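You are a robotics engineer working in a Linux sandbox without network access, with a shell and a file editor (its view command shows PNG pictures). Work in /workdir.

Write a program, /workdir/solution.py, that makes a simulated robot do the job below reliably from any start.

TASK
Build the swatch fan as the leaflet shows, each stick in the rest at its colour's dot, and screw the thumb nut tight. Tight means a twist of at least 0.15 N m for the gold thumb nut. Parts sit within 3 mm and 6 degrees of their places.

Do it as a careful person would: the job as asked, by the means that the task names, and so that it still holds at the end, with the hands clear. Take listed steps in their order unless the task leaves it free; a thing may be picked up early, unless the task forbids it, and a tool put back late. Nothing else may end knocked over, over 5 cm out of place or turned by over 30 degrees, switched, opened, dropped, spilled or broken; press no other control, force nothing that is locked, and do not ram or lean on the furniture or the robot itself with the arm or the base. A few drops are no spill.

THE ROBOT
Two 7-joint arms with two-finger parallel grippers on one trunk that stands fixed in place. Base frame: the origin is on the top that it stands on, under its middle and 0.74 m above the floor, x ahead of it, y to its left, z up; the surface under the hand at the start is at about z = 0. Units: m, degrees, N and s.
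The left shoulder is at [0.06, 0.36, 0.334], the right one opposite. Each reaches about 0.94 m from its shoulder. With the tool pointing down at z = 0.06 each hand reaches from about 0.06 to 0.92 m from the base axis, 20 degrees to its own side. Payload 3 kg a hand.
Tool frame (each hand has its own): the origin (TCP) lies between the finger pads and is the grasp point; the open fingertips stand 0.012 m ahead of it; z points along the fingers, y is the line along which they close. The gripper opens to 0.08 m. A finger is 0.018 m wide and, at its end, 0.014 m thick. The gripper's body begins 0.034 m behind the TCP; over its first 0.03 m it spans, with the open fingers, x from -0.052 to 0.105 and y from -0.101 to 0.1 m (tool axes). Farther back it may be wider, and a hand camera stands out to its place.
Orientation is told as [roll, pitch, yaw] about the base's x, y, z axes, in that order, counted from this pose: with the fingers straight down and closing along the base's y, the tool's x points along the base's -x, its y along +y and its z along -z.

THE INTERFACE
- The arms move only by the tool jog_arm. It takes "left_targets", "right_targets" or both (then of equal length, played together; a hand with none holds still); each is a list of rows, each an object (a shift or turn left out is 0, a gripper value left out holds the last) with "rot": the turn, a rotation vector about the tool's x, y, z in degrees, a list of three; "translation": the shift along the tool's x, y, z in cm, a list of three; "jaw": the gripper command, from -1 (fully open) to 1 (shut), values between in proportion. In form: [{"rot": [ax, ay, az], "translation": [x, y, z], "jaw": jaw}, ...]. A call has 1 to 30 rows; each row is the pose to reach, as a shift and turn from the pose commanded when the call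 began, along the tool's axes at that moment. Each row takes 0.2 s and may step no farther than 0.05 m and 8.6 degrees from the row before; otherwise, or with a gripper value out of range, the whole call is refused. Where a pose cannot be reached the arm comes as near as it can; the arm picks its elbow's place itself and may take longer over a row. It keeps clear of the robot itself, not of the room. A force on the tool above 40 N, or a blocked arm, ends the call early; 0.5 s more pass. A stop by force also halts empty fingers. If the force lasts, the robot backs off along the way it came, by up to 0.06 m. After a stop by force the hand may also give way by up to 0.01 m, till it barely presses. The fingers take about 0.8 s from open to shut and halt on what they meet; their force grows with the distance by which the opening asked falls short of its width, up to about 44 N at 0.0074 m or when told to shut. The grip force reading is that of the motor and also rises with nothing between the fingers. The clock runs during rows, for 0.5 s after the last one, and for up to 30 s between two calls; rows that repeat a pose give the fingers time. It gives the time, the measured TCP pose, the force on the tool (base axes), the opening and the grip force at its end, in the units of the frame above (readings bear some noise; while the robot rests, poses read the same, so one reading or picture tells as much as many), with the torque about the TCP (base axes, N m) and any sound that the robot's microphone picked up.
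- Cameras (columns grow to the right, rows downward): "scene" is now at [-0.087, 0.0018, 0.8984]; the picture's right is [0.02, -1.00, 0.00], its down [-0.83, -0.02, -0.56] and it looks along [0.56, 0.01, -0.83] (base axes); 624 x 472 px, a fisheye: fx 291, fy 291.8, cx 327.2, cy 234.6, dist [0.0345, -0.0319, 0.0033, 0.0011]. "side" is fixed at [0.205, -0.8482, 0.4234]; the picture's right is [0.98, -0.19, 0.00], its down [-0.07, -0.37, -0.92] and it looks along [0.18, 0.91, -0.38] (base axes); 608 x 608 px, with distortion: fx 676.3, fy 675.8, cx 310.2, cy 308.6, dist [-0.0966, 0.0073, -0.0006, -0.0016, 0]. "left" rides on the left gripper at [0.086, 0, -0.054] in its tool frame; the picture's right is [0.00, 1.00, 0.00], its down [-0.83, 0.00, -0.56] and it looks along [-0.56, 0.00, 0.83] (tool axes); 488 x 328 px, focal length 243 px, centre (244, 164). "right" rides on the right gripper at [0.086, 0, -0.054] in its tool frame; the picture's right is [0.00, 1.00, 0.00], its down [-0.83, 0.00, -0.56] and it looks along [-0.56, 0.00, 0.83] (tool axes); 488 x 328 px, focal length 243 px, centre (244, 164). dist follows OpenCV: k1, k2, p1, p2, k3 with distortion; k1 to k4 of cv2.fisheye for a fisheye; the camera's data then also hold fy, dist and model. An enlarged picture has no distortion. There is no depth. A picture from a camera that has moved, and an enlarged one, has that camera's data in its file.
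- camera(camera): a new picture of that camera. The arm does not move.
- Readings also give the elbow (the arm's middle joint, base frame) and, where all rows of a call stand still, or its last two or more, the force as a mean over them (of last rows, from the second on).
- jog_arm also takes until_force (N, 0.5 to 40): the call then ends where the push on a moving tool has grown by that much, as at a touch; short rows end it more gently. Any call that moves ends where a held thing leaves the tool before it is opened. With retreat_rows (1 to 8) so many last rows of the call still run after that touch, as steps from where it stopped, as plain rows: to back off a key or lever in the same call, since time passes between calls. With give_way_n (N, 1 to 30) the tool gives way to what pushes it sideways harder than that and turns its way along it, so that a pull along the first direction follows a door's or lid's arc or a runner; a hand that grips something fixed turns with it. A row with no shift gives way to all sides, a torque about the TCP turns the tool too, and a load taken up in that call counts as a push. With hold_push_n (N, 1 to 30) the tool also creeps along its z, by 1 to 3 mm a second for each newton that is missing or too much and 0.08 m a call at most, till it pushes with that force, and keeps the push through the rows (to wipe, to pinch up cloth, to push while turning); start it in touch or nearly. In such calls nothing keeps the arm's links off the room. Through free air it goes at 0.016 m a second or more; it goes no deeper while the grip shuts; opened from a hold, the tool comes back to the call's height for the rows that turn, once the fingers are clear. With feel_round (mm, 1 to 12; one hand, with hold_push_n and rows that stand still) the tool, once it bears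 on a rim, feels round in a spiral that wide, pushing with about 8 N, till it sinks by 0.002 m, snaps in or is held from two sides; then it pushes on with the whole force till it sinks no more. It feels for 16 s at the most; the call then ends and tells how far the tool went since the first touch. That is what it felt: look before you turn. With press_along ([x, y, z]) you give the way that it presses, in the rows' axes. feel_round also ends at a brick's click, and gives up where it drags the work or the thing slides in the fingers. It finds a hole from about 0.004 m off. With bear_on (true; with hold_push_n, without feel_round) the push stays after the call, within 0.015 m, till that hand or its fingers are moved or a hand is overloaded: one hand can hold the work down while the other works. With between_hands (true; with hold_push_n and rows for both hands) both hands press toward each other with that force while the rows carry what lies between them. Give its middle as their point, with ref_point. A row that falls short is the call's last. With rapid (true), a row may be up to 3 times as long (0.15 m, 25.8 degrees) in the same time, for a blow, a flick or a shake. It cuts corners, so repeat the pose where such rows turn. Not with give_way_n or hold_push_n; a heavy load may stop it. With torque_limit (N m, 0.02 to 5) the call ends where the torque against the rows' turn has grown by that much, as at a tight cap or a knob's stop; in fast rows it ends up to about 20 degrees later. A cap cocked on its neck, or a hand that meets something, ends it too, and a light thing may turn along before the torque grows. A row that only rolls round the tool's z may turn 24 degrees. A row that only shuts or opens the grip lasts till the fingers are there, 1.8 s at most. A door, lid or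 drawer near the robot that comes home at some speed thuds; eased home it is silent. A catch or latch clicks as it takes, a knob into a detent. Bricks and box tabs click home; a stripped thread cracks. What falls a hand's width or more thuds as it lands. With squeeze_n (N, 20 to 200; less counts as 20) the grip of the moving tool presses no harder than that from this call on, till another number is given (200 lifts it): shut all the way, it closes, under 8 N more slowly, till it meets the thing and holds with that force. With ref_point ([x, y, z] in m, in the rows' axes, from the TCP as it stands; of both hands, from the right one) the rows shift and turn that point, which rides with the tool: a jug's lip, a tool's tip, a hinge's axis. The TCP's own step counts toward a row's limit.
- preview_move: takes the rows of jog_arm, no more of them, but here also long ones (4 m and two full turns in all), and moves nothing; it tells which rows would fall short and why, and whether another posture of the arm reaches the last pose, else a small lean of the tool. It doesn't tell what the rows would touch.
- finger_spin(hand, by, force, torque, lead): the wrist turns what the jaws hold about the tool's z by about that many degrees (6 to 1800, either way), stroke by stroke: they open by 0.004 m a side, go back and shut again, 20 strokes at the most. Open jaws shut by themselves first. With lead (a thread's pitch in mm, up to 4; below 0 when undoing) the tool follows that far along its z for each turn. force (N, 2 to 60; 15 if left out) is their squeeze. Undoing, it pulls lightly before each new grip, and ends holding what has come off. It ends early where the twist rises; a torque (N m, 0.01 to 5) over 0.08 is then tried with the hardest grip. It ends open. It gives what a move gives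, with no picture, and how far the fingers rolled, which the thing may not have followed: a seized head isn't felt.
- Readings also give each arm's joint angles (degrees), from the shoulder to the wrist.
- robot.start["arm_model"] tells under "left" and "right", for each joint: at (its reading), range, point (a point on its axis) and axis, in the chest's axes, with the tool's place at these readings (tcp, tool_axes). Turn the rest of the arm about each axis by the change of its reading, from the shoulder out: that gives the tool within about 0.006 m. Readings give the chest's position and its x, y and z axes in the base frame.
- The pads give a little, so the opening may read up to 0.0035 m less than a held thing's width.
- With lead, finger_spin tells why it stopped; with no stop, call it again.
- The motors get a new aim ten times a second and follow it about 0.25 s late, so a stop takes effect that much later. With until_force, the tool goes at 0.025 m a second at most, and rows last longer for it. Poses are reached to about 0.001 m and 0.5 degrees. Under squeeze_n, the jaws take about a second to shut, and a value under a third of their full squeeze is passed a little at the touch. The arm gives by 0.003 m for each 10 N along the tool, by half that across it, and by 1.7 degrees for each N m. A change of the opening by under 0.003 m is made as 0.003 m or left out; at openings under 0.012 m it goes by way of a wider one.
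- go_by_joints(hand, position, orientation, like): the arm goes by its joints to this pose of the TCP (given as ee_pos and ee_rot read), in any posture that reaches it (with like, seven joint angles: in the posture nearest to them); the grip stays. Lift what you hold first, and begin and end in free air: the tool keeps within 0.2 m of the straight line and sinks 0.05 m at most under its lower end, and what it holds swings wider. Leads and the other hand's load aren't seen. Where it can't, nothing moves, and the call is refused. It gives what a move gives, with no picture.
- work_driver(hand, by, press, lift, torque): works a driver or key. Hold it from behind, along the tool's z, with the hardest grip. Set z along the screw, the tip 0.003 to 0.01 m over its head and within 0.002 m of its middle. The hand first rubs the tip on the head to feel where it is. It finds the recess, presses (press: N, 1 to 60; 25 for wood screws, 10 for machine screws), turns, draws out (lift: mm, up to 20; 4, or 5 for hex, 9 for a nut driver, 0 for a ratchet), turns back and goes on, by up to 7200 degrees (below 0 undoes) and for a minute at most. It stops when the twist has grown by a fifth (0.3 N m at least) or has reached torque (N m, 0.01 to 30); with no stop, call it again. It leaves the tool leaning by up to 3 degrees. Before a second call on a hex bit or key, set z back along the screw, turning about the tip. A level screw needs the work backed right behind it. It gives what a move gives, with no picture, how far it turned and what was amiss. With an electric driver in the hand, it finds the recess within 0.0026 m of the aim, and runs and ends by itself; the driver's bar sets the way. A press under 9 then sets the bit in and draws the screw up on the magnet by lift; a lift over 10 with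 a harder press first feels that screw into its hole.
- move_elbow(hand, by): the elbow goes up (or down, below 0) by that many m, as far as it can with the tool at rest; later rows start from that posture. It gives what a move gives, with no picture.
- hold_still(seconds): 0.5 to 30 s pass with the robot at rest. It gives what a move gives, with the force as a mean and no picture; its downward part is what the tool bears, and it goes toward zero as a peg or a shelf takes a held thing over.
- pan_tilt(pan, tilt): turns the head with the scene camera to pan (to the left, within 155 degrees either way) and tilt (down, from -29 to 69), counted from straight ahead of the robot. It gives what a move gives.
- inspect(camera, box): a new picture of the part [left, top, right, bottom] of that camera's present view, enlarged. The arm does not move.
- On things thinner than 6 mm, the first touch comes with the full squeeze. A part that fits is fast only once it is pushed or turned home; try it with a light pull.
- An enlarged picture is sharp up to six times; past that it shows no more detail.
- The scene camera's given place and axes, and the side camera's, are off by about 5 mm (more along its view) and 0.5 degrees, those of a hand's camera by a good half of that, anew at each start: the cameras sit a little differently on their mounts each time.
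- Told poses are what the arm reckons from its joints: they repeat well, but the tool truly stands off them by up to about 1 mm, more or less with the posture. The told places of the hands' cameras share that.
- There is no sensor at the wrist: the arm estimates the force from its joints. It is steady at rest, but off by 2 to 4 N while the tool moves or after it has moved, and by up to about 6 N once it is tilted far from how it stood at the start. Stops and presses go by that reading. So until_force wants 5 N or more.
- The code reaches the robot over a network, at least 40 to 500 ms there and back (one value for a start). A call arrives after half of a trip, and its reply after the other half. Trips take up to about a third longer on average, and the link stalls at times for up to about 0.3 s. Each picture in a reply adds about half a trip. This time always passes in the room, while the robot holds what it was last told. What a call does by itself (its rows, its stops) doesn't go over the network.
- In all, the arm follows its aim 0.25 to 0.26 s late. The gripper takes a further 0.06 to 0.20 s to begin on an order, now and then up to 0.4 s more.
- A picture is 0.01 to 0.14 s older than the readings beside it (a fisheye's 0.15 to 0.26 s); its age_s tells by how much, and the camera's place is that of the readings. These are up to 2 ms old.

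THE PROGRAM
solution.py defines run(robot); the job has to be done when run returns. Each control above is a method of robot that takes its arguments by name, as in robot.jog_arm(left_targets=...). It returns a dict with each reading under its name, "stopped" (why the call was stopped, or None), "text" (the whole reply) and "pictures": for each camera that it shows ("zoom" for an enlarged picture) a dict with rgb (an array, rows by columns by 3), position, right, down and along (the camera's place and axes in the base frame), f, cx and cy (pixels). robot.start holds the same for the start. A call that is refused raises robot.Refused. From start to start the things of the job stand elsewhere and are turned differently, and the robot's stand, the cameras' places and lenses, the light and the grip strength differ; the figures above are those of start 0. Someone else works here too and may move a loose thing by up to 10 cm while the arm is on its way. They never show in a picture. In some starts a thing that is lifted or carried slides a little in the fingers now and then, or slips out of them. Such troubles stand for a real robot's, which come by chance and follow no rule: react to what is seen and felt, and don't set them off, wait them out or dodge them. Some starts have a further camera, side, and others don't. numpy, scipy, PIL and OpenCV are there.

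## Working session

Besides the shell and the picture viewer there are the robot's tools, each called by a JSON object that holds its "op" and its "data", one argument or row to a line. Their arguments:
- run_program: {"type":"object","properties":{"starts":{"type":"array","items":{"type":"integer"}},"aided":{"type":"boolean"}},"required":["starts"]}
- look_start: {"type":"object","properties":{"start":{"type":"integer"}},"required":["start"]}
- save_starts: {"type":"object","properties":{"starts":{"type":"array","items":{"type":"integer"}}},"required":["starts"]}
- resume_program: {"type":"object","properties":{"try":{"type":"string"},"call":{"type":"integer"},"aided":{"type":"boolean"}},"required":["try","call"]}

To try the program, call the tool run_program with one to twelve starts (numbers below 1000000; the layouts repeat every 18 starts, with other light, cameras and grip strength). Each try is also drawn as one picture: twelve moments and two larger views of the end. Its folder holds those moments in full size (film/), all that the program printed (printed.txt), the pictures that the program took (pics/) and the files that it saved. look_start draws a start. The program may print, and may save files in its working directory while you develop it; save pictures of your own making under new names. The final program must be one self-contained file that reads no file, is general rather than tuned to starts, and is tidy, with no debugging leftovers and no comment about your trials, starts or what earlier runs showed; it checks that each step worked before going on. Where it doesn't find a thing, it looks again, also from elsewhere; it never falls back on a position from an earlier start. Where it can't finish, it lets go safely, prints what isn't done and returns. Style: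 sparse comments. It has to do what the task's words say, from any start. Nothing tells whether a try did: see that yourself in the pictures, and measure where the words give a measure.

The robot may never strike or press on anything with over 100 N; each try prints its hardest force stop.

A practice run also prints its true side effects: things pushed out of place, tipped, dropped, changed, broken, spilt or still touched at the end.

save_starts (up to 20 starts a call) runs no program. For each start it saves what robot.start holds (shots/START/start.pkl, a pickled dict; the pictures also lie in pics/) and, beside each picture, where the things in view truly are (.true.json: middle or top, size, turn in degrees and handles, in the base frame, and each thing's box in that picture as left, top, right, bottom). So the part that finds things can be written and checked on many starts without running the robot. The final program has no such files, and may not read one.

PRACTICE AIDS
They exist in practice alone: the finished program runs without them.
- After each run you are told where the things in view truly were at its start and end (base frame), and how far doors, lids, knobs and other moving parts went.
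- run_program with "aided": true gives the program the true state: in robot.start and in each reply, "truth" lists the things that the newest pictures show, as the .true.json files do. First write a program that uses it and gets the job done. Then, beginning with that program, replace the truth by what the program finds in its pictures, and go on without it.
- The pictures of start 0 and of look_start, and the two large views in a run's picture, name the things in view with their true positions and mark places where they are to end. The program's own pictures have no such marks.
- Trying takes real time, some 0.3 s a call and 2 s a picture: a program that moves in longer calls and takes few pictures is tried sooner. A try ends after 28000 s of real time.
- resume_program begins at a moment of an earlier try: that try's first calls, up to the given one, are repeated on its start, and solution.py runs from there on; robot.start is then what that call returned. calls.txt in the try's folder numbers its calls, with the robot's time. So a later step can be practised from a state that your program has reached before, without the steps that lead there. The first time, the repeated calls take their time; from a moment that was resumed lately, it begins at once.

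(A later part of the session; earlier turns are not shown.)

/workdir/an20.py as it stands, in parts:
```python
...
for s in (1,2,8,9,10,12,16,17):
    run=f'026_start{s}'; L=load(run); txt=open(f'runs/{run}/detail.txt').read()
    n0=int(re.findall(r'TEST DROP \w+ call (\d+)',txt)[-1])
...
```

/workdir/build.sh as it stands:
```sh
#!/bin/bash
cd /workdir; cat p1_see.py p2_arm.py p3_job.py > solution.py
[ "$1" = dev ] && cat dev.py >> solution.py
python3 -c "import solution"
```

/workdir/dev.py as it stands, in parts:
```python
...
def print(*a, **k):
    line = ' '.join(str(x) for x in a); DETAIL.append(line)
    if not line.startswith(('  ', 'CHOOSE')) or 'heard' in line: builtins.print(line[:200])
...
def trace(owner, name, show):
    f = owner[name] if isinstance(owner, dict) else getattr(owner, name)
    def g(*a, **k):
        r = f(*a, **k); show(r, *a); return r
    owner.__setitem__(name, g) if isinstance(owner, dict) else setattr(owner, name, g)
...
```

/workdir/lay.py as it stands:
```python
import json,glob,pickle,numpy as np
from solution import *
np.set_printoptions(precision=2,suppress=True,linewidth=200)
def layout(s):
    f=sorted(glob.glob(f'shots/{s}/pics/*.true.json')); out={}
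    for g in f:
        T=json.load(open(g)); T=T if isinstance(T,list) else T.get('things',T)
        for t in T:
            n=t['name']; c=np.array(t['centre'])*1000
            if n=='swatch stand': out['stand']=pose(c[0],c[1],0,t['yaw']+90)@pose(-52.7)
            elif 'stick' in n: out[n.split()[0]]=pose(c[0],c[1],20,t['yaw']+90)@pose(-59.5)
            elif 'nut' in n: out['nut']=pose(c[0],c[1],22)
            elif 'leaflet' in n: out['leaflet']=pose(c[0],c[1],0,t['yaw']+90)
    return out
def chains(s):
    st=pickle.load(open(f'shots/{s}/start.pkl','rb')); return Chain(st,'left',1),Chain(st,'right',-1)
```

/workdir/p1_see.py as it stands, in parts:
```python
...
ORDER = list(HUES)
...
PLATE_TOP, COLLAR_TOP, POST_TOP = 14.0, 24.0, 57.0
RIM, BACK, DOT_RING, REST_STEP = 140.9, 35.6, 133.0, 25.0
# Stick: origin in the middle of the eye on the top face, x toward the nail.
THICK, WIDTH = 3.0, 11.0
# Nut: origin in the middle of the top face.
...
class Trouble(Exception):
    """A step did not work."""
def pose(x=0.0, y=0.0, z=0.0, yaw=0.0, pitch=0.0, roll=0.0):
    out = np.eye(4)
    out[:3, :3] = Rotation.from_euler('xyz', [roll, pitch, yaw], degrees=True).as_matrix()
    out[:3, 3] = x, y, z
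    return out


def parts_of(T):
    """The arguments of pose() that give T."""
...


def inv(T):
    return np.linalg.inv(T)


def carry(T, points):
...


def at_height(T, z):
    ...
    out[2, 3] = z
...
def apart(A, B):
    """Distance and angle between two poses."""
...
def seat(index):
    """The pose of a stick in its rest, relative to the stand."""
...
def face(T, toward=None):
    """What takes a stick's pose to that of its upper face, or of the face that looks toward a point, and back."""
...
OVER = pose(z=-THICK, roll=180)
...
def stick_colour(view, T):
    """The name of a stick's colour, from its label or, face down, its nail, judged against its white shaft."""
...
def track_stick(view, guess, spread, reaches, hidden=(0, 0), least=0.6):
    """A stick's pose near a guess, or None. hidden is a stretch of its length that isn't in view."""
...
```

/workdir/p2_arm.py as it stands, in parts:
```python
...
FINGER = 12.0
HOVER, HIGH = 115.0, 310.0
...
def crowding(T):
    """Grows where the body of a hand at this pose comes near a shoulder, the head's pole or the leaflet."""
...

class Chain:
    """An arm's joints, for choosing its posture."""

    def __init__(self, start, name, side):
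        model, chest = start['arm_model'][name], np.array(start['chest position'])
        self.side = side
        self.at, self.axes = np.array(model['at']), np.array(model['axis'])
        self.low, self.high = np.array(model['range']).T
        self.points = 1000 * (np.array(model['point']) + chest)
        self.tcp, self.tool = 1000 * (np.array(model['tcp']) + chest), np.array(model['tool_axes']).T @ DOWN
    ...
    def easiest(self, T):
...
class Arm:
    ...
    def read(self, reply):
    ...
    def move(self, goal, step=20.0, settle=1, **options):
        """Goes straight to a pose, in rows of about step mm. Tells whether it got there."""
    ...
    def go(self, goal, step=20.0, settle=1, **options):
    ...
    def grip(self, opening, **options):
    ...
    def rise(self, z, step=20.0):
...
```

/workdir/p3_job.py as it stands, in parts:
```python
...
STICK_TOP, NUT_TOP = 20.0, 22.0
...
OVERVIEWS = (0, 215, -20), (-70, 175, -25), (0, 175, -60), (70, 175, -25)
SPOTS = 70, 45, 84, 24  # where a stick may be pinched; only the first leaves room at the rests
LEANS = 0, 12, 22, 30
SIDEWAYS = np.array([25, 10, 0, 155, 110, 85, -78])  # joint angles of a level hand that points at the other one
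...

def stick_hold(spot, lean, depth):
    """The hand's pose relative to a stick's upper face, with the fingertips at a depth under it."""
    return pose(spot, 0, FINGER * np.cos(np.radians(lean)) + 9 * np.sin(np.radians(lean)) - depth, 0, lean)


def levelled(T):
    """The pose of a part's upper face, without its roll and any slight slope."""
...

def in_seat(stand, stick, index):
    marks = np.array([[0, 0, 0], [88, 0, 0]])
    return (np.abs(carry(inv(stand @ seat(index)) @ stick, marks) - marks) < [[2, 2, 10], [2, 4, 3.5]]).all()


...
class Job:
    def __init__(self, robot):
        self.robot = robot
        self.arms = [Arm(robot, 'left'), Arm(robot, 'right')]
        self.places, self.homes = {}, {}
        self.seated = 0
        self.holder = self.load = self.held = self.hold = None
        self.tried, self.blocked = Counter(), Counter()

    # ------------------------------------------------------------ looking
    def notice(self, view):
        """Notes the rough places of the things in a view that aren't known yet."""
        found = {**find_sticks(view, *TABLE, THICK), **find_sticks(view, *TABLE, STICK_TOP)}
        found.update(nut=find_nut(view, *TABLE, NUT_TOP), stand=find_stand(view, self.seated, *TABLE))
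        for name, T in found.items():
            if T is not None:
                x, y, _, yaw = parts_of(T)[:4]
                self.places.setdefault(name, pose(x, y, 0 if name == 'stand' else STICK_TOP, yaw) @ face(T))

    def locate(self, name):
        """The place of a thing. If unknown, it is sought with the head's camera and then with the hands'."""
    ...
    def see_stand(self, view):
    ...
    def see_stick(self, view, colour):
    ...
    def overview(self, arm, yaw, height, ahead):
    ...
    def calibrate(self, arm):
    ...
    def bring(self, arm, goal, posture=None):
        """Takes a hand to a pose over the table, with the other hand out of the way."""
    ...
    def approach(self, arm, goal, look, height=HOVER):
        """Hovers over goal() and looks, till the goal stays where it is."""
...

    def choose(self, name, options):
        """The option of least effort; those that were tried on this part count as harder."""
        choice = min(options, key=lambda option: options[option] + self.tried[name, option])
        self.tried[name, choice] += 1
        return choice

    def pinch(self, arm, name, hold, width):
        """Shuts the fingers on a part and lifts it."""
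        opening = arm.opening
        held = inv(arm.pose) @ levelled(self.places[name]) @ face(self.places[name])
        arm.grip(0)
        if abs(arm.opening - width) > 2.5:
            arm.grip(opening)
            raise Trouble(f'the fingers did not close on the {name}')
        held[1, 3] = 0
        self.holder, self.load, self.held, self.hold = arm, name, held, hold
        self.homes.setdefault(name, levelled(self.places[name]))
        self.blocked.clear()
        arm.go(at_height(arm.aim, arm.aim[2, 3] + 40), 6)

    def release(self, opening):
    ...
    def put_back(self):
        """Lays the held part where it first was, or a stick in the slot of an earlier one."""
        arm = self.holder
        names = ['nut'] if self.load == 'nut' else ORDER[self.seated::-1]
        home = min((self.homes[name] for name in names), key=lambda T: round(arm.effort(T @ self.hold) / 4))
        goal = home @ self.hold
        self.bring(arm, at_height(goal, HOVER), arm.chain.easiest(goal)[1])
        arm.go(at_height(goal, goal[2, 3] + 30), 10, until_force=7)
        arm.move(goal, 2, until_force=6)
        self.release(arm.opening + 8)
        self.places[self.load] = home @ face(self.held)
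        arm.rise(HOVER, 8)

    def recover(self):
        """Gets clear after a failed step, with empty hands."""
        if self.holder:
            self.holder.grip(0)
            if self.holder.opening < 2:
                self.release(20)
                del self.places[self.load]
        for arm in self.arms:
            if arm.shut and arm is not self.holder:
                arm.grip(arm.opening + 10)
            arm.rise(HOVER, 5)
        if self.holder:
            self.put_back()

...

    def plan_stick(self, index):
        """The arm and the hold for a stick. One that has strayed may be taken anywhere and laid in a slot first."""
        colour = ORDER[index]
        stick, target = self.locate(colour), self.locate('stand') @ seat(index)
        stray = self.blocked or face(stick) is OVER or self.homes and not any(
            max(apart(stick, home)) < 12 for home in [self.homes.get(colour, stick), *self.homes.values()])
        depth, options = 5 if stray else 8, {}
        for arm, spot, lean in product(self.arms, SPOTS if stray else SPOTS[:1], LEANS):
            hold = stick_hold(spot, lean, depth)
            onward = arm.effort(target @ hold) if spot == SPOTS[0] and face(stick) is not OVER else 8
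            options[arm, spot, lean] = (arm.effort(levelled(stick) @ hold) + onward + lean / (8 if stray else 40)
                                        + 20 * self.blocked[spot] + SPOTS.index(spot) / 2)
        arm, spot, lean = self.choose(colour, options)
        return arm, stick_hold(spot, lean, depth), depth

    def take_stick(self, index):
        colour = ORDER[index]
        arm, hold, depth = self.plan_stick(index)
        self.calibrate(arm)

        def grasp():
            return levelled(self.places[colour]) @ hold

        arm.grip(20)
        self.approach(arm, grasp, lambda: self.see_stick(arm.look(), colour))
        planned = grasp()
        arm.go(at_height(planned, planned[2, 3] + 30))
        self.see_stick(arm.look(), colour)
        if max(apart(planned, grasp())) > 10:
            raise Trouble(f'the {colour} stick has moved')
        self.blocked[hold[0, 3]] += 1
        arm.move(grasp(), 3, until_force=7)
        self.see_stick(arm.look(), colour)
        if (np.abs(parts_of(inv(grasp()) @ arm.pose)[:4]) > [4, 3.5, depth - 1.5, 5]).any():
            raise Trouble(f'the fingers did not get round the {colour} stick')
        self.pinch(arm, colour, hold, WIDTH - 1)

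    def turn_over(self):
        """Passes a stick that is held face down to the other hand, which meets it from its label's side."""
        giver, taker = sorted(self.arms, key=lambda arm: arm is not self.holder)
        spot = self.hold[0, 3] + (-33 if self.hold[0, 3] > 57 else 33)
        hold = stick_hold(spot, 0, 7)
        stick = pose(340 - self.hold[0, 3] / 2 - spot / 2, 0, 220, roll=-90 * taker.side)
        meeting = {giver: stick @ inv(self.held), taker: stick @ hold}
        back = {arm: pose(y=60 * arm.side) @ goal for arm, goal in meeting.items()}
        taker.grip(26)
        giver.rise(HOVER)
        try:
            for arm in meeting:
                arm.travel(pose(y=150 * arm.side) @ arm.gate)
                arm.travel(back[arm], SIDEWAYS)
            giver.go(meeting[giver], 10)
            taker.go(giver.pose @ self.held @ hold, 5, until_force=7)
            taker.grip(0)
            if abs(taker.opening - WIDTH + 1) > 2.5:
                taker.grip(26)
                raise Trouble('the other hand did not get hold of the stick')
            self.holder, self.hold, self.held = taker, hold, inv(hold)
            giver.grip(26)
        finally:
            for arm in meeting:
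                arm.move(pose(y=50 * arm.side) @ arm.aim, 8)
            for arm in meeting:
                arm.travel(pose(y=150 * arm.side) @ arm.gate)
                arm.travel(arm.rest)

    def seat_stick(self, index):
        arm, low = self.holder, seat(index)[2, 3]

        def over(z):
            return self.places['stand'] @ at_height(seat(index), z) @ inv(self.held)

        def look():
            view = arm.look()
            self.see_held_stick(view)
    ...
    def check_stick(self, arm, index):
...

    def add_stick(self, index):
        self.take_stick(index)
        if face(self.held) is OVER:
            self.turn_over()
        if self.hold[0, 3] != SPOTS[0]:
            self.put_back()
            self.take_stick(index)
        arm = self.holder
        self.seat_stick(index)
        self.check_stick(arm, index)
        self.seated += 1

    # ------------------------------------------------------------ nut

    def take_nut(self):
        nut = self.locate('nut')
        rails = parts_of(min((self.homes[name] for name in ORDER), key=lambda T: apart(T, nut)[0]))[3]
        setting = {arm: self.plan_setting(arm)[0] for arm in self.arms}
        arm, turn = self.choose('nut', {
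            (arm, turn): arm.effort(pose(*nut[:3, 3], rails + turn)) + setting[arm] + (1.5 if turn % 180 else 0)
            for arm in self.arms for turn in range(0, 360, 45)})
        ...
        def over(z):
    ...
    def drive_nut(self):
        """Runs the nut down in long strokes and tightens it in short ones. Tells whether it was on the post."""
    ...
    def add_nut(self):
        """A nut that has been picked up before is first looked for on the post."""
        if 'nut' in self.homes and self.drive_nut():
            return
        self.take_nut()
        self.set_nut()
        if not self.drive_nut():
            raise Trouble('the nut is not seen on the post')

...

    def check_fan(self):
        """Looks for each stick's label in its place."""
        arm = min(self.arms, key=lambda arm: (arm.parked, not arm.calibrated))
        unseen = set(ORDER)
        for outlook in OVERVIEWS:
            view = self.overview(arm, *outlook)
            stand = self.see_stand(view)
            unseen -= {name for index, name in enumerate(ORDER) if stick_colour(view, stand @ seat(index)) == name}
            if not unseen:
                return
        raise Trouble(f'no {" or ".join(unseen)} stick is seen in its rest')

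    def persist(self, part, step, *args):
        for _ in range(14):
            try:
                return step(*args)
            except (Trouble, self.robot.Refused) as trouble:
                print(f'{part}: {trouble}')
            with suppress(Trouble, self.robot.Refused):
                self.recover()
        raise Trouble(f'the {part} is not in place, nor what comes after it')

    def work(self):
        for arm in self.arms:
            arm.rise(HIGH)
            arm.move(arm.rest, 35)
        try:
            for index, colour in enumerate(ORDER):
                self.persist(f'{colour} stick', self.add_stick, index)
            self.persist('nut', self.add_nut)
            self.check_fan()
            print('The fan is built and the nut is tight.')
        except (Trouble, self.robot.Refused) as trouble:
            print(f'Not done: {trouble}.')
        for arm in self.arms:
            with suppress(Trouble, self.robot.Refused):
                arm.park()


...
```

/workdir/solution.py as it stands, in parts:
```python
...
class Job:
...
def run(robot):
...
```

```bash
cd /workdir
python3 - <<'E'
s=open('p2_arm.py').read()
s=s.replace('''class Chain:
''','''def slab(T, start, end, half, z=0.0):
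    """Points on a rectangle along the x axis of a pose."""
    x, y = np.meshgrid(np.linspace(start, end, int(end - start) // 3 + 2), np.linspace(-half, half, int(half) + 1))
    return carry(T, np.c_[x.ravel(), y.ravel(), np.full(x.size, z)])


def headroom(T, opening, points):
    """How much farther a hand at this pose could go along its fingers before it meets one of the points."""
    x, y, z = carry(inv(T), points).T
    fingers = (np.abs(x) < 10.5) & (np.abs(y) < opening / 2 + 15)
    body = (x > -108) & (x < 55) & (np.abs(y) < 104)
    return min(-FINGER - z[fingers].max(initial=-99), 28 - z[body].max(initial=-99))


class Chain:
''')
open('p2_arm.py','w').write(s)

s=open('p3_job.py').read()
s=s.replace("SPOTS = 70, 45, 84, 24  # where a stick may be pinched; only the first leaves room at the rests\n","SPOTS = 20, 30, 40, 50, 60, 70, 78, 86, 112\n")
s=s.replace("def stick_hold(spot, lean, depth):","def stick_hold(lean, spot=70, depth=8):")
s=s.replace('''def in_seat(''','''def stick_width(spot):
    return WIDTH if spot < 96 else NAIL


def free_depth(stick, lean, spot, points):
    """How far the fingertips can go under a stick's upper face, and what that leaves beyond the least that holds."""
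    depth = min(headroom(levelled(stick) @ stick_hold(lean, spot, 0), stick_width(spot) + 5, points), 7)
    return depth, depth - 2 - abs(lean) / 10 - (3 if spot > 96 and face(stick) is OVER else 0)


def in_seat(''')
s=s.replace("        self.tried, self.blocked = Counter(), Counter()\n","        self.tried, self.handled, self.strayed = Counter(), set(), set()\n")
s=s.replace('''                self.places.setdefault(name, pose(x, y, 0 if name == 'stand' else STICK_TOP, yaw) @ face(T))
''','''                self.places.setdefault(name, pose(x, y, {'stand': 0, 'nut': NUT_TOP}.get(name, STICK_TOP), yaw) @ face(T))
                self.homes.setdefault(name, levelled(self.places[name]))
''')
s=s.replace('''        self.homes.setdefault(name, levelled(self.places[name]))
        self.blocked.clear()
        arm.go(at_height(arm.aim, arm.aim[2, 3] + 40), 6)
''','''        if name not in self.handled | self.strayed:
            self.homes[name] = levelled(self.places[name])
        self.handled.add(name)
        arm.go(at_height(arm.aim, arm.aim[2, 3] + 40), 6)
''')
s=s.replace("if 'nut' in self.homes and self.drive_nut():","if 'nut' in self.handled and self.drive_nut():")
s=s.replace('''                del self.places[self.load]
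''','''                self.strayed.add(self.load)
                del self.places[self.load]
''')
s=s.replace('''        self.places[self.load] = home @ face(self.held)
''','''        self.places[self.load] = home @ face(self.held)
        self.strayed.discard(self.load)
''')
s=s.replace('''    def choose(self, name, options):''','''    def clutter(self, name):
        """Points on the tops of all that is known to lie around a part."""
        stand, place = self.locate('stand'), self.locate(name)
        plate = slab(np.eye(4), -BACK, RIM, RIM, PLATE_TOP)
        tops = [slab(pose(*place[:2, 3]), -240, 240, 240), slab(stand, -9, 9, 9, COLLAR_TOP),
                slab(stand, -3, 3, 3, POST_TOP), carry(stand, plate[np.hypot(plate[:, 0].clip(0), plate[:, 1]) < RIM])]
        for index, other in enumerate(ORDER + ['nut']):
            if index < 7:
                tops += [slab(stand @ seat(index) @ pose(y=y), 84, 92, 1.5, 3) for y in (-8.5, 8.5)]
            if index < 7 and other in self.homes:
                home = self.homes[other]
                tops += [slab(home, -25, 145, 27, -12), slab(home, 19, 25, 20, -THICK), slab(home, 85, 91, 20, -THICK)]
            T = stand @ seat(index) if index < self.seated else self.places.get(other)
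            if other != name and T is not None:
                tops.append(slab(levelled(T), -8, 128, 7) if index < 7 else slab(T, -12, 12, 12))
        return np.vstack(tops)

    def choose(self, name, options):''')
a=s.index("    def plan_stick"); b=s.index("    def turn_over")
s=s[:a]+'''    def take_stick(self, index):
        colour = ORDER[index]
        ends = levelled(self.locate(colour)), self.locate('stand') @ seat(index)
        arm, lean = self.choose(colour, {(arm, lean): sum(arm.effort(T @ stick_hold(lean)) for T in ends) + lean / 40
                                         for arm in self.arms for lean in LEANS})
        self.calibrate(arm)

        def grasp():
            return levelled(self.places[colour]) @ stick_hold(lean)

        arm.grip(20)
        self.approach(arm, grasp, lambda: self.see_stick(arm.look(), colour))
        planned = grasp()
        if face(self.places[colour]) is OVER or abs(self.places[colour][2, 3] - STICK_TOP) > 8:
            self.strayed.add(colour)
            raise Trouble(f'the {colour} stick does not lie face up on the rails')
        arm.go(at_height(planned, planned[2, 3] + 30))
        self.see_stick(arm.look(), colour)
        if max(apart(planned, grasp())) > 10:
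            raise Trouble(f'the {colour} stick has moved')
        arm.move(grasp(), 3, until_force=7)
        self.see_stick(arm.look(), colour)
        if (np.abs(parts_of(inv(grasp()) @ arm.pose)[:4]) > [4, 3.5, 6.5, 5]).any():
            self.strayed.add(colour)
            raise Trouble(f'the fingers did not get round the {colour} stick')
        self.pinch(arm, colour, stick_hold(lean), WIDTH - 1)

'''+s[b:]
a=s.index("    def turn_over"); b=s.index("    def seat_stick")
turn=s[a:b]; s=s[:a]+s[b:]
turn=turn.replace("hold = stick_hold(spot, 0, 7)","hold = stick_hold(0, spot, 7)")
a=s.index("    def add_stick"); b=s.index("    # ------------------------------------------------------------ nut")
s=s[:a]+'''    def add_stick(self):
        index = self.seated
        if ORDER[index] in self.strayed:
            self.fetch(ORDER[index])
            self.check_fan()
        self.take_stick(index)
        arm = self.holder
        self.seat_stick(index)
        self.check_stick(arm, index)
        self.seated += 1

    # ------------------------------------------------------------ strayed sticks

    def study(self, colour):
        """Looks at a stick and at the stand from above. Tells whether the stick shows a face."""
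        for arm in self.arms:
            self.calibrate(arm)
        rough = self.locate(colour)
        outlooks = {(arm, turn): at_height(levelled(rough) @ pose(60, 0, 0, turn), HOVER + 20) for arm in self.arms
                    for turn in (0, 180)}
        arm, turn = self.choose(colour + ' view', {key: key[0].effort(T) + key[1] / 90 for key, T in outlooks.items()})
        self.bring(arm, outlooks[arm, turn])
        try:
            self.see_stick(arm.look(), colour)
        except Trouble:
            return apart(self.locate(colour), rough)[0] > 15 and self.study(colour)
        return abs(self.places[colour][2, 2]) > 0.7

    def plan_pinch(self, colour, points):
        """The efforts of those holds on a stick that leave the fingers room."""
        stick, options = self.places[colour], {}
        for lean, spot in product((0, 12, -12), SPOTS):
            depth, spare = free_depth(stick, lean, spot, points)
            for arm in self.arms if spare > 0 else ():
                effort = arm.effort(levelled(stick) @ stick_hold(lean, spot, depth))
                if effort < 15:
                    options[arm, lean, spot] = (effort + abs(lean) / 8 + abs(spot - 60) / 30 + 2 / (spare + 0.5)
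                                                + 10 * self.tried[colour, spot])
        return options

    def drag(self, colour, points, on_edge):
        """Draws a stick with a fingertip to where the fingers have room. One that stands on edge falls over."""
        stick = levelled(self.places[colour])
        level = pose(*stick[:3, 3], parts_of(stick)[3])
        points = points[(points[:, 2] > 0) & (np.linalg.norm(points - carry(stick, [60, 0, 0]), axis=1) < 240)]
        ways = [(20, 90), (20, -90)] if on_edge else product((30, 60, 90, 120), range(0, 360, 45))
        options, starts = {}, {}
        for length, heading in ways:
            shift = length * (level @ pose(yaw=heading))[:3, 0]
            along = [points - part * shift for part in np.linspace(0, 1, length // 10 + 1)]
            x, y, z = carry(inv(stick), np.vstack(along)).T
            snags = np.sum((x > -8) & (x < 128) & (np.abs(y) < 6) & (z > -2) & (z < 12))
            spare = max(free_depth(stick, 0, spot, along[-1])[1] for spot in SPOTS[:-1])
            for spot, turn in product((0, 30, 60, 90), range(0, 360, 90)):
                T = starts[spot, turn] = pose(*carry(stick, [spot, 0, 0]), parts_of(level)[3] + turn) @ pose(z=FINGER)
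                room = min(headroom(T, 0, near) for near in along)
                pull = (spot - 60) / 60 * np.cos(np.radians(heading))
                options[spot, turn, length, heading] = (
                    crowding(T) + crowding(pose(*shift) @ T) + 20 * (room < 0) + 20 * (spare < 0.5 and not on_edge)
                    + min(snags / 10, 15) + length / 60 - pull + 3 * self.tried[colour, 'drag', heading])
        best = sorted(options, key=options.get)[:16]
        arm, spot, turn, length, heading = self.choose(colour + ' drag', {
            (arm, *key): options[key] + arm.effort(starts[key[:2]]) for arm in self.arms for key in best})
        self.tried[colour, 'drag', heading] += 1
        start = starts[spot, turn]
        arm.grip(0)
        self.bring(arm, at_height(start, HOVER), arm.chain.easiest(start)[1])
        arm.move(pose(z=25) @ start, 5, until_force=7)
        arm.move(pose(z=-25) @ start, 2, until_force=6)
        arm.move(pose(*length * (level @ pose(yaw=heading))[:3, 0]) @ arm.aim, 4, hold_push_n=5)
        arm.aim = arm.pose
        arm.rise(HOVER, 8)
        del self.places[colour]

    def fetch(self, colour):
        """Brings a strayed stick back to a slot on a board, face up."""
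        for _ in range(3):
            flat = self.study(colour)
            points = self.clutter(colour)
            options = self.plan_pinch(colour, points) if flat else {}
            if min(options.values(), default=99) < 15:
                break
            self.drag(colour, points, not flat)
        else:
            raise Trouble(f'the fingers have no room round the {colour} stick')
        arm, lean, spot = self.choose(colour, options)
        self.tried[colour, spot] += 1

        def hold():
            return stick_hold(lean, spot, max(free_depth(self.places[colour], lean, spot, points)[0], 2.5))

        def grasp():
            return levelled(self.places[colour]) @ hold()

        def look():
            T = track_stick(arm.look(), self.places[colour], (3, 3, 3, 2, 3, 3), (5, 3, 2, 1))
            if T is not None:
                self.places[colour] = T

        arm.grip(stick_width(spot) + 5)
        self.approach(arm, grasp, look)
        arm.go(grasp() @ pose(z=35), 5, until_force=7)
        look()
        arm.move(grasp(), 1.5, until_force=6)
        if parts_of(inv(levelled(self.places[colour]) @ stick_hold(lean, spot, 0)) @ arm.pose)[2] > -1:
            raise Trouble(f'the fingers did not get round the {colour} stick')
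        self.pinch(arm, colour, hold(), stick_width(spot) - 1)
        if face(self.held) is OVER:
            self.turn_over()
        self.put_back()

'''+turn+s[b:]
a=s.index("    def check_fan"); b=s.index("    def work")
s=s[:a]+'''    def check_fan(self):
        """Looks for the label of each seated stick in its place. The work goes back to the first that isn't there."""
        arm = min(self.arms, key=lambda arm: (arm.parked, not arm.calibrated))
        unseen = list(range(self.seated))
        for outlook in OVERVIEWS:
            if unseen:
                view = self.overview(arm, *outlook)
                stand = self.see_stand(view)
                unseen = [index for index in unseen if stick_colour(view, stand @ seat(index)) != ORDER[index]]
        if unseen:
            for colour in ORDER[unseen[0]:self.seated]:
                self.strayed.add(colour)
                self.places.pop(colour, None)
            self.seated = unseen[0]
            raise Trouble(f'the {ORDER[self.seated]} stick is not seen in its rest')

    def persist(self, part, step, *args):
        for _ in range(14):
            try:
                return step(*args)
            except (Trouble, self.robot.Refused) as trouble:
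                print(f'{part}: {trouble}')
            with suppress(Trouble, self.robot.Refused):
                self.recover()
        raise Trouble(f'the {part} is not in place, nor what comes after it')

'''+s[b:]
s=s.replace('''            for index, colour in enumerate(ORDER):
                self.persist(f'{colour} stick', self.add_stick, index)
''','''            while self.seated < 7:
                self.persist(f'{ORDER[self.seated]} stick', self.add_stick)
''')
open('p3_job.py','w').write(s)
s=open('p1_see.py').read()
s=s.replace("THICK, WIDTH = 3.0, 11.0","THICK, WIDTH, NAIL = 3.0, 11.0, 16.0")
open('p1_see.py','w').write(s)
E
./build.sh && grep -n "^ *def " p3_job.py | wc -l
```

```text
61
```

```bash
cd /workdir && cat > mkresume.py <<'E'
"""usage: mkresume.py RUN:COLOUR[:k] ...  builds solution.py that resumes after the (k-th) test drop of that part"""
import sys,re,subprocess
subprocess.run(['./build.sh'])
from lay import *
cases={}
for a in sys.argv[1:]:
    run,colour,*k=a.split(':'); s=int(run.split('start')[1]); txt=open(f'runs/{run}/detail.txt').read()
    m=list(re.finditer(rf'TEST DROP {colour} call (\d+)',txt))[int(k[0]) if k else 0]
    n=int(m.group(1))-txt[:m.start()].count('REFUSED')+1
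    t=float(open(f'runs/{run}/calls.txt').read().split('\n')[n-1].split()[1])
    L=layout(s%18); cases[t]=(colour,{k:parts_of(L[k]).round(1).tolist() for k in ORDER+['nut'] if k in L})
    print(run,colour,'call',n,'t',t)
subprocess.run(['./build.sh','dev'])
open('solution.py','a').write(f'''
CASES = {cases!r}
VERBOSE = True
def _run(robot):
    colour, homes = CASES[min(CASES, key=lambda t: abs(t - robot.start['t']))]
    j = Job(robot); j.seated = (ORDER + ['nut']).index(colour)
    j.homes = {{k: pose(*v) for k, v in homes.items()}}; j.strayed.add(colour); j.handled.add(colour)
    for a in j.arms: a.rise(HOVER)
    try: j.persist(colour, j.add_stick if colour != 'nut' else j.add_nut)
    except Trouble as e: print('FAILED', e)
trace(Job, 'turn_over', lambda r, j: print('turned over', SPY.n))
trace(Job, 'put_back', lambda r, j: print('put back', SPY.n))
trace(Job, 'drag', lambda r, j, *a: print('dragged', SPY.n))
''')
E
python3 mkresume.py 026_start8:purple 026_start1:teal 026_start2:green 026_start9:yellow 026_start10:purple 026_start12:orange 026_start16:orange 026_start17:yellow 026_start17:blue 026_start17:green 026_start16:green; python3 -c "import solution"
```

```text
026_start8 purple call 40 t 56.6
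026_start1 teal call 149 t 237.8
026_start2 green call 378 t 626.9
026_start9 yellow call 436 t 712.6
026_start10 purple call 40 t 75.9
026_start12 orange call 494 t 764.6
026_start16 orange call 482 t 763.8
026_start17 yellow call 425 t 675.9
026_start17 blue call 113 t 175.2
026_start17 green call 270 t 413.6
026_start16 green call 231 t 343.4
```

{"op": "resume_program", "data": {
  "try": "026_start8",
  "call": 40
}}

```text
start 8: the program ran to its end; ended at 488 s after 224 calls; force stops 0; side effects: none; picture: runs/027_start8/film.png
truly, at the start (base frame, m): swatch stand middle [0.319, 0.065, 0.028], turned -85.0 degrees; purple display stick middle [0.309, 0.299, 0.019], turned -90.0 degrees; blue display stick middle [0.307, -0.203, 0.019], turned -90.0 degrees; teal display stick middle [0.308, -0.245, 0.019], turned -90.0 degrees; green display stick middle [0.309, 0.383, 0.019], turned -90.0 degrees; yellow display stick middle [0.309, 0.257, 0.019], turned -90.0 degrees; orange display stick middle [0.307, -0.161, 0.019], turned -90.0 degrees; red display stick middle [0.309, 0.341, 0.019], turned -90.0 degrees; gold thumb nut middle [0.261, -0.295, 0.015], turned 104.0 degrees; swatch fan leaflet middle [0.58, 0.119, 0.133], turned -77.0 degrees; parts board middle [0.31, 0.32, 0.009], turned -90.0 degrees
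truly, at the end (base frame, m): swatch stand middle [0.315, 0.052, 0.028], turned -77.0 degrees; purple display stick middle [0.265, 0.098, 0.026], turned -2.0 degrees; blue display stick middle [0.307, -0.203, 0.019], turned -90.0 degrees; teal display stick middle [0.308, -0.245, 0.019], turned -90.0 degrees; green display stick middle [0.234, 0.432, 0.019], turned -102.0 degrees; yellow display stick middle [0.207, 0.309, 0.019], turned -101.0 degrees; orange display stick middle [0.307, -0.161, 0.019], turned -90.0 degrees; red display stick middle [0.226, 0.391, 0.019], turned -102.0 degrees; gold thumb nut middle [0.261, -0.295, 0.015], turned 104.0 degrees; parts board middle [0.222, 0.371, 0.009], turned -102.0 degrees; swatch fan leaflet middle [0.583, 0.12, 0.133], turned -78.0 degrees; parts board middle [0.308, -0.224, 0.009], turned -90.0 degrees; purple towel middle [0.368, 0.564, 0.023], its own corners [[0.29, 0.628, 0.003], [0.362, 0.511, 0.002], [0.479, 0.507, 0.003], [0.334, 0.646, 0.011]], 25% lying open
dragged 47
dragged 67
dragged 87
purple: the fingers have no room round the purple stick
dragged 109
dragged 129
dragged 156
purple: the fingers have no room round the purple stick
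put back 194
END t None calls 224
```

{"op": "resume_program", "data": {
  "try": "026_start1",
  "call": 149
}}

```text
start 1: the program ran to its end; ended at 505 s after 153 calls; force stops 0; side effects: none; picture: runs/028_start1/film.png
truly, at the start (base frame, m): swatch stand middle [0.246, 0.078, 0.028], turned 4.0 degrees; purple display stick middle [0.303, 0.289, 0.019], turned -101.0 degrees; blue display stick middle [0.29, -0.189, 0.019], turned -87.0 degrees; teal display stick middle [0.293, -0.231, 0.019], turned -87.0 degrees; green display stick middle [0.319, 0.371, 0.019], turned -101.0 degrees; yellow display stick middle [0.295, 0.247, 0.019], turned -101.0 degrees; orange display stick middle [0.288, -0.147, 0.019], turned -87.0 degrees; red display stick middle [0.311, 0.33, 0.019], turned -101.0 degrees; gold thumb nut middle [0.291, -0.273, 0.015], turned 93.0 degrees; swatch fan leaflet middle [0.565, 0.079, 0.133], turned -89.0 degrees; parts board middle [0.308, 0.309, 0.009], turned -101.0 degrees
truly, at the end (base frame, m): swatch stand middle [0.245, 0.078, 0.028], turned 4.0 degrees; purple display stick middle [0.191, 0.035, 0.026], turned 79.0 degrees; blue display stick middle [0.201, 0.06, 0.029], turned 54.0 degrees; teal display stick middle [0.221, 0.077, 0.032], turned 29.0 degrees; green display stick middle [0.319, 0.371, 0.019], turned -101.0 degrees; yellow display stick middle [0.295, 0.247, 0.019], turned -101.0 degrees; orange display stick middle [0.288, -0.147, 0.019], turned -87.0 degrees; red display stick middle [0.311, 0.33, 0.019], turned -101.0 degrees; gold thumb nut middle [0.291, -0.273, 0.015], turned 93.0 degrees; parts board middle [0.308, 0.309, 0.009], turned -101.0 degrees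; parts board middle [0.292, -0.21, 0.009], turned -87.0 degrees; swatch fan leaflet middle [0.565, 0.079, 0.133], turned -89.0 degrees; purple towel middle [0.368, 0.564, 0.023], its own corners [[0.29, 0.628, 0.003], [0.362, 0.511, 0.002], [0.479, 0.507, 0.003], [0.334, 0.646, 0.011]], 25% lying open
dragged 57
turned over 106
put back 114
END t None calls 153
```

{"op": "resume_program", "data": {
  "try": "026_start10",
  "call": 40
}}

```text
start 10: the program ran to its end; ended at 396 s after 155 calls; force stops 0; side effects: none; picture: runs/029_start10/film.png
truly, at the start (base frame, m): swatch stand middle [0.229, 0.016, 0.028], turned 9.0 degrees; purple display stick middle [0.253, 0.231, 0.019], turned -93.0 degrees; blue display stick middle [0.26, -0.236, 0.019], turned -92.0 degrees; teal display stick middle [0.258, -0.278, 0.019], turned -92.0 degrees; green display stick middle [0.258, 0.314, 0.019], turned -93.0 degrees; yellow display stick middle [0.251, 0.189, 0.019], turned -93.0 degrees; orange display stick middle [0.261, -0.194, 0.019], turned -92.0 degrees; red display stick middle [0.255, 0.272, 0.019], turned -93.0 degrees; gold thumb nut middle [0.23, -0.321, 0.015], turned 44.0 degrees; swatch fan leaflet middle [0.518, 0.033, 0.133], turned -96.0 degrees; parts board middle [0.26, -0.257, 0.009], turned -92.0 degrees
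truly, at the end (base frame, m): swatch stand middle [0.229, 0.016, 0.028], turned 9.0 degrees; purple display stick middle [0.179, -0.031, 0.026], turned 85.0 degrees; blue display stick middle [0.26, -0.236, 0.019], turned -92.0 degrees; teal display stick middle [0.258, -0.278, 0.019], turned -92.0 degrees; green display stick middle [0.258, 0.314, 0.019], turned -93.0 degrees; yellow display stick middle [0.251, 0.189, 0.019], turned -93.0 degrees; orange display stick middle [0.261, -0.194, 0.019], turned -92.0 degrees; red display stick middle [0.255, 0.272, 0.019], turned -93.0 degrees; gold thumb nut middle [0.23, -0.321, 0.015], turned 44.0 degrees; parts board middle [0.26, -0.257, 0.009], turned -92.0 degrees; parts board middle [0.255, 0.251, 0.009], turned -93.0 degrees; swatch fan leaflet middle [0.518, 0.033, 0.133], turned -96.0 degrees; purple towel middle [0.318, 0.514, 0.023], its own corners [[0.24, 0.578, 0.003], [0.312, 0.461, 0.002], [0.429, 0.457, 0.003], [0.283, 0.596, 0.011]], 25% lying open
     TEXT heard: thud | stopped (left hand): the held thing left the tool; the commanded pose is now the measured one
purple: the left arm did not get to its goal
turned over 116
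put back 124
END t None calls 155
```

```bash
cd /workdir && grep -v "notice\|TEXT\|POSTURE\|stand\|calib\|offset" runs/027_start8/detail.txt | sed 's/ {.*//; s/stopped in row/row/; s/(\(left\|right\) hand): the force on the tool//; s/; the command.*//' | cut -c1-170 | head -70; python3 sheet.py 027_start8 a.png 4 stick 40-190
```

```text
CHOOSE purple view right 0
   stick 40 [240.7  219.27   3.69  -0.51   0.93   3.38]
CHOOSE purple drag right 0/180/60/180
  # 41 jog_arm right 117.6 [0.31, 0.199, 0.1353] [0.0, 0.0, -0.8]  F [0.4, 0.1, -0.4] 0.0 33.5 
  # 44 jog_arm right 126.9 [0.2407, 0.219, 0.0404] [-0.1, -0.1, 179.5]  F [0.3, -0.9, -0.1] 0.0 34.1 
  # 45 jog_arm right 130.1 [0.2404, 0.2194, 0.0199] [-0.1, -0.1, 179.5]  F [-0.4, -0.9, 0.6] 0.0 34.0 row 13  changed by as much as was asked
  # 46 jog_arm right 134.0 [0.1819, 0.2208, 0.0197] [-0.3, 0.1, 179.4]  F [5.0, 0.5, 4.0] 0.0 33.7 
  # 47 jog_arm right 137.2 [0.1813, 0.2197, 0.113] [-0.1, -0.1, 179.5]  F [0.5, 0.4, 0.1] 0.0 33.9 
dragged 47
CHOOSE purple view right 0
   stick 61 [233.61 216.     3.16  -9.63   0.44   5.66]
CHOOSE purple drag right 90/0/60/0
  # 62 jog_arm right 166.5 [0.3019, 0.186, 0.1351] [0.1, -0.1, -9.7]  F [1.1, -1.6, 0.4] 0.0 34.4 
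  # 64 jog_arm right 171.2 [0.3224, 0.2008, 0.0405] [0.1, -0.1, -9.7]  F [1.1, 0.1, 0.6] 0.0 34.5 
  # 65 jog_arm right 173.8 [0.3225, 0.2009, 0.0258] [0.0, -0.1, -9.7]  F [0.6, -1.1, 0.3] 0.0 33.9 row 10  changed by as much as was asked
  # 66 jog_arm right 177.8 [0.3811, 0.1911, 0.0119] [0.0, 0.0, -9.7]  F [-4.1, -4.3, 7.6] 0.0 34.0 
  # SHORT 66 right [381.4  191.17  25.8   -9.7   -0.1   -0.  ] [380.84 191.41  11.9   -9.7    0.     0.  ] [ 60.3  44.1  -0.5 104.5   0.7  31.4  69. ]
  # 67 jog_arm right 181.1 [0.3815, 0.1907, 0.1115] [0.1, -0.1, -9.7]  F [0.8, -1.2, -0.6] 0.0 34.4 
dragged 67
CHOOSE purple view right 180
   stick 81 [233.01 217.2    0.09  -8.56   2.47  -1.18]
CHOOSE purple drag right 0/180/90/225
  # 82 jog_arm right 211.4 [0.3039, 0.1873, 0.1347] [0.2, -0.2, 171.1]  F [1.9, -0.8, -0.8] 0.0 34.1 
  # 84 jog_arm right 216.3 [0.2336, 0.2171, 0.0374] [0.1, -0.2, 171.4]  F [1.1, -0.4, 0.0] 0.0 33.6 
  # 85 jog_arm right 219.1 [0.2336, 0.2172, 0.0198] [0.1, -0.2, 171.4]  F [0.8, -1.2, 0.0] 0.0 34.0 row 11  changed by as much as was asked
  # 86 jog_arm right 224.4 [0.163, 0.1647, 0.0121] [-0.1, 0.1, 171.3]  F [6.5, 1.8, 6.0] 0.0 33.7 
  # SHORT 86 right [160.94 164.05  19.8  171.4   -0.2    0.1 ] [162.74 165.01  12.1  171.3    0.1   -0.1 ] [ 75.9  33.1   2.4 127.6  -4.3  19.2 -89.3]
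  # 87 jog_arm right 227.8 [0.1612, 0.1634, 0.1122] [0.1, 0.0, 171.3]  F [-0.5, -0.1, -1.5] 0.0 33.5 
dragged 87
purple: the fingers have no room round the purple stick
  # 88 jog_arm right 229.7 [0.1612, 0.1635, 0.1121] [0.1, 0.0, 171.3]  F [-0.5, 0.0, -1.5] 0.01 0.0 
CHOOSE purple view right 0
   stick 102 [230.67 209.12   2.63  -9.5    0.24  -4.02]
CHOOSE purple drag right 60/180/90/135
  # 103 jog_arm right 258.7 [0.2993, 0.1791, 0.1345] [-0.1, 0.1, -9.6]  F [0.0, 0.0, 0.6] 0.0 33.8 
  # 106 jog_arm right 268.4 [0.2902, 0.199, 0.0392] [-0.1, 0.1, 170.5]  F [-0.1, 1.2, -0.2] 0.0 33.7 
  # 107 jog_arm right 271.3 [0.29, 0.199, 0.0199] [-0.1, 0.1, 170.5]  F [0.4, 0.6, 1.4] 0.0 34.0 row 12  changed by as much as was asked
  # 108 jog_arm right 276.6 [0.2391, 0.2712, 0.0198] [-0.1, 0.1, 170.4]  F [2.4, -5.1, 5.7] 0.0 34.2 
  # 109 jog_arm right 280.2 [0.2377, 0.2721, 0.1128] [-0.1, 0.1, 170.5]  F [0.6, 1.0, -0.1] 0.0 33.7 
dragged 109
CHOOSE purple view right 0
   stick 123 [230.13 208.58   3.3   -9.47   0.6    3.77]
CHOOSE purple drag right 60/0/120/45
  # 124 jog_arm right 308.0 [0.2996, 0.1794, 0.1346] [-0.2, 0.1, -9.6]  F [0.8, -0.8, -0.4] 0.0 33.9 
  # 126 jog_arm right 312.7 [0.2898, 0.1986, 0.04] [-0.2, 0.1, -9.6]  F [0.2, -1.7, -0.2] 0.0 34.3 
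  # 127 jog_arm right 316.3 [0.2897, 0.1988, 0.0148] [-0.2, 0.1, -9.7]  F [0.2, -0.4, -0.1] 0.0 33.7 row 15  changed by as much as was asked
  # 128 jog_arm right 322.9 [0.3866, 0.2688, 0.015] [0.0, 0.1, -9.6]  F [-1.8, -0.4, 4.6] 0.0 34.2 
  # 129 jog_arm right 326.3 [0.3864, 0.2684, 0.1119] [-0.1, 0.1, -9.6]  F [1.7, -1.1, 0.3] 0.0 34.1 
dragged 129
CHOOSE purple view left 0
   stick 143 [324.4  281.67   4.28 -12.87   1.48   0.88]
CHOOSE purple drag right 0/90/30/90
  # 144 jog_arm right 354.1 [0.5704, -0.3605, 0.3297] [-0.1, 0.2, 0.0]  F [0.7, 0.4, 0.4] 0.0 33.8 
  # 153 jog_arm right 371.3 [0.3246, 0.2815, 0.0413] [-0.2, 0.0, 77.2]  F [1.2, -0.7, -0.1] 0.0 33.6 
  # 154 jog_arm right 375.3 [0.3251, 0.2818, 0.015] [-0.2, 0.1, 77.2]  F [1.1, 0.2, -0.8] 0.0 34.3 row 17  changed by as much as was asked
  # 155 jog_arm right 377.6 [0.3314, 0.3106, 0.0149] [-0.1, 0.1, 77.1]  F [-0.9, -1.3, 6.6] 0.0 33.8 
  # 156 jog_arm right 381.0 [0.3317, 0.3105, 0.1132] [-0.2, 0.0, 77.2]  F [-0.1, -0.2, -1.1] 0.0 33.8 
dragged 156
purple: the fingers have no room round the purple stick
  # 157 jog_arm right 382.5 [0.3317, 0.3105, 0.1131] [-0.2, 0.0, 77.2]  F [-0.3, -0.1, -1.1] 0.01 0.0 
CHOOSE purple view left 0
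   stick 172 [329.12 304.4    5.01 -16.88   1.44  -6.12]
CHOOSE purple right 0/86
  # 173 jog_arm right 408.3 [0.5706, -0.3607, 0.3299] [0.2, 0.0, 0.0]  F [1.8, 0.2, 1.1] 0.0161 0.1 
  # 184 jog_arm right 427.3 [0.4107, 0.2787, 0.0476] [-0.2, -0.1, -16.8]  F [0.2, -1.0, 0.8] 0.0161 0.1 
  # 186 jog_arm right 433.2 [0.4109, 0.2789, 0.012] [-0.1, -0.1, -16.8]  F [-0.3, 0.9, 1.0] 0.0161 0.0 
  # 187 jog_arm right 434.7 [0.4109, 0.2789, 0.012] [-0.1, -0.1, -16.8]  F [-0.4, 0.8, 0.9] 0.0097 43.7 
  # 188 jog_arm right 436.9 [0.4109, 0.2791, 0.0516] [-0.1, -0.1, -16.8]  F [1.0, -0.7, -0.8] 0.0097 43.9 
   pinch 188 9.700000000000001 43.9
  # 189 jog_arm right 438.5 [0.4107, 0.2792, 0.1145] [-0.2, 0.0, -16.8]  F [0.9, -1.0, -0.4] 0.0097 43.8 
```

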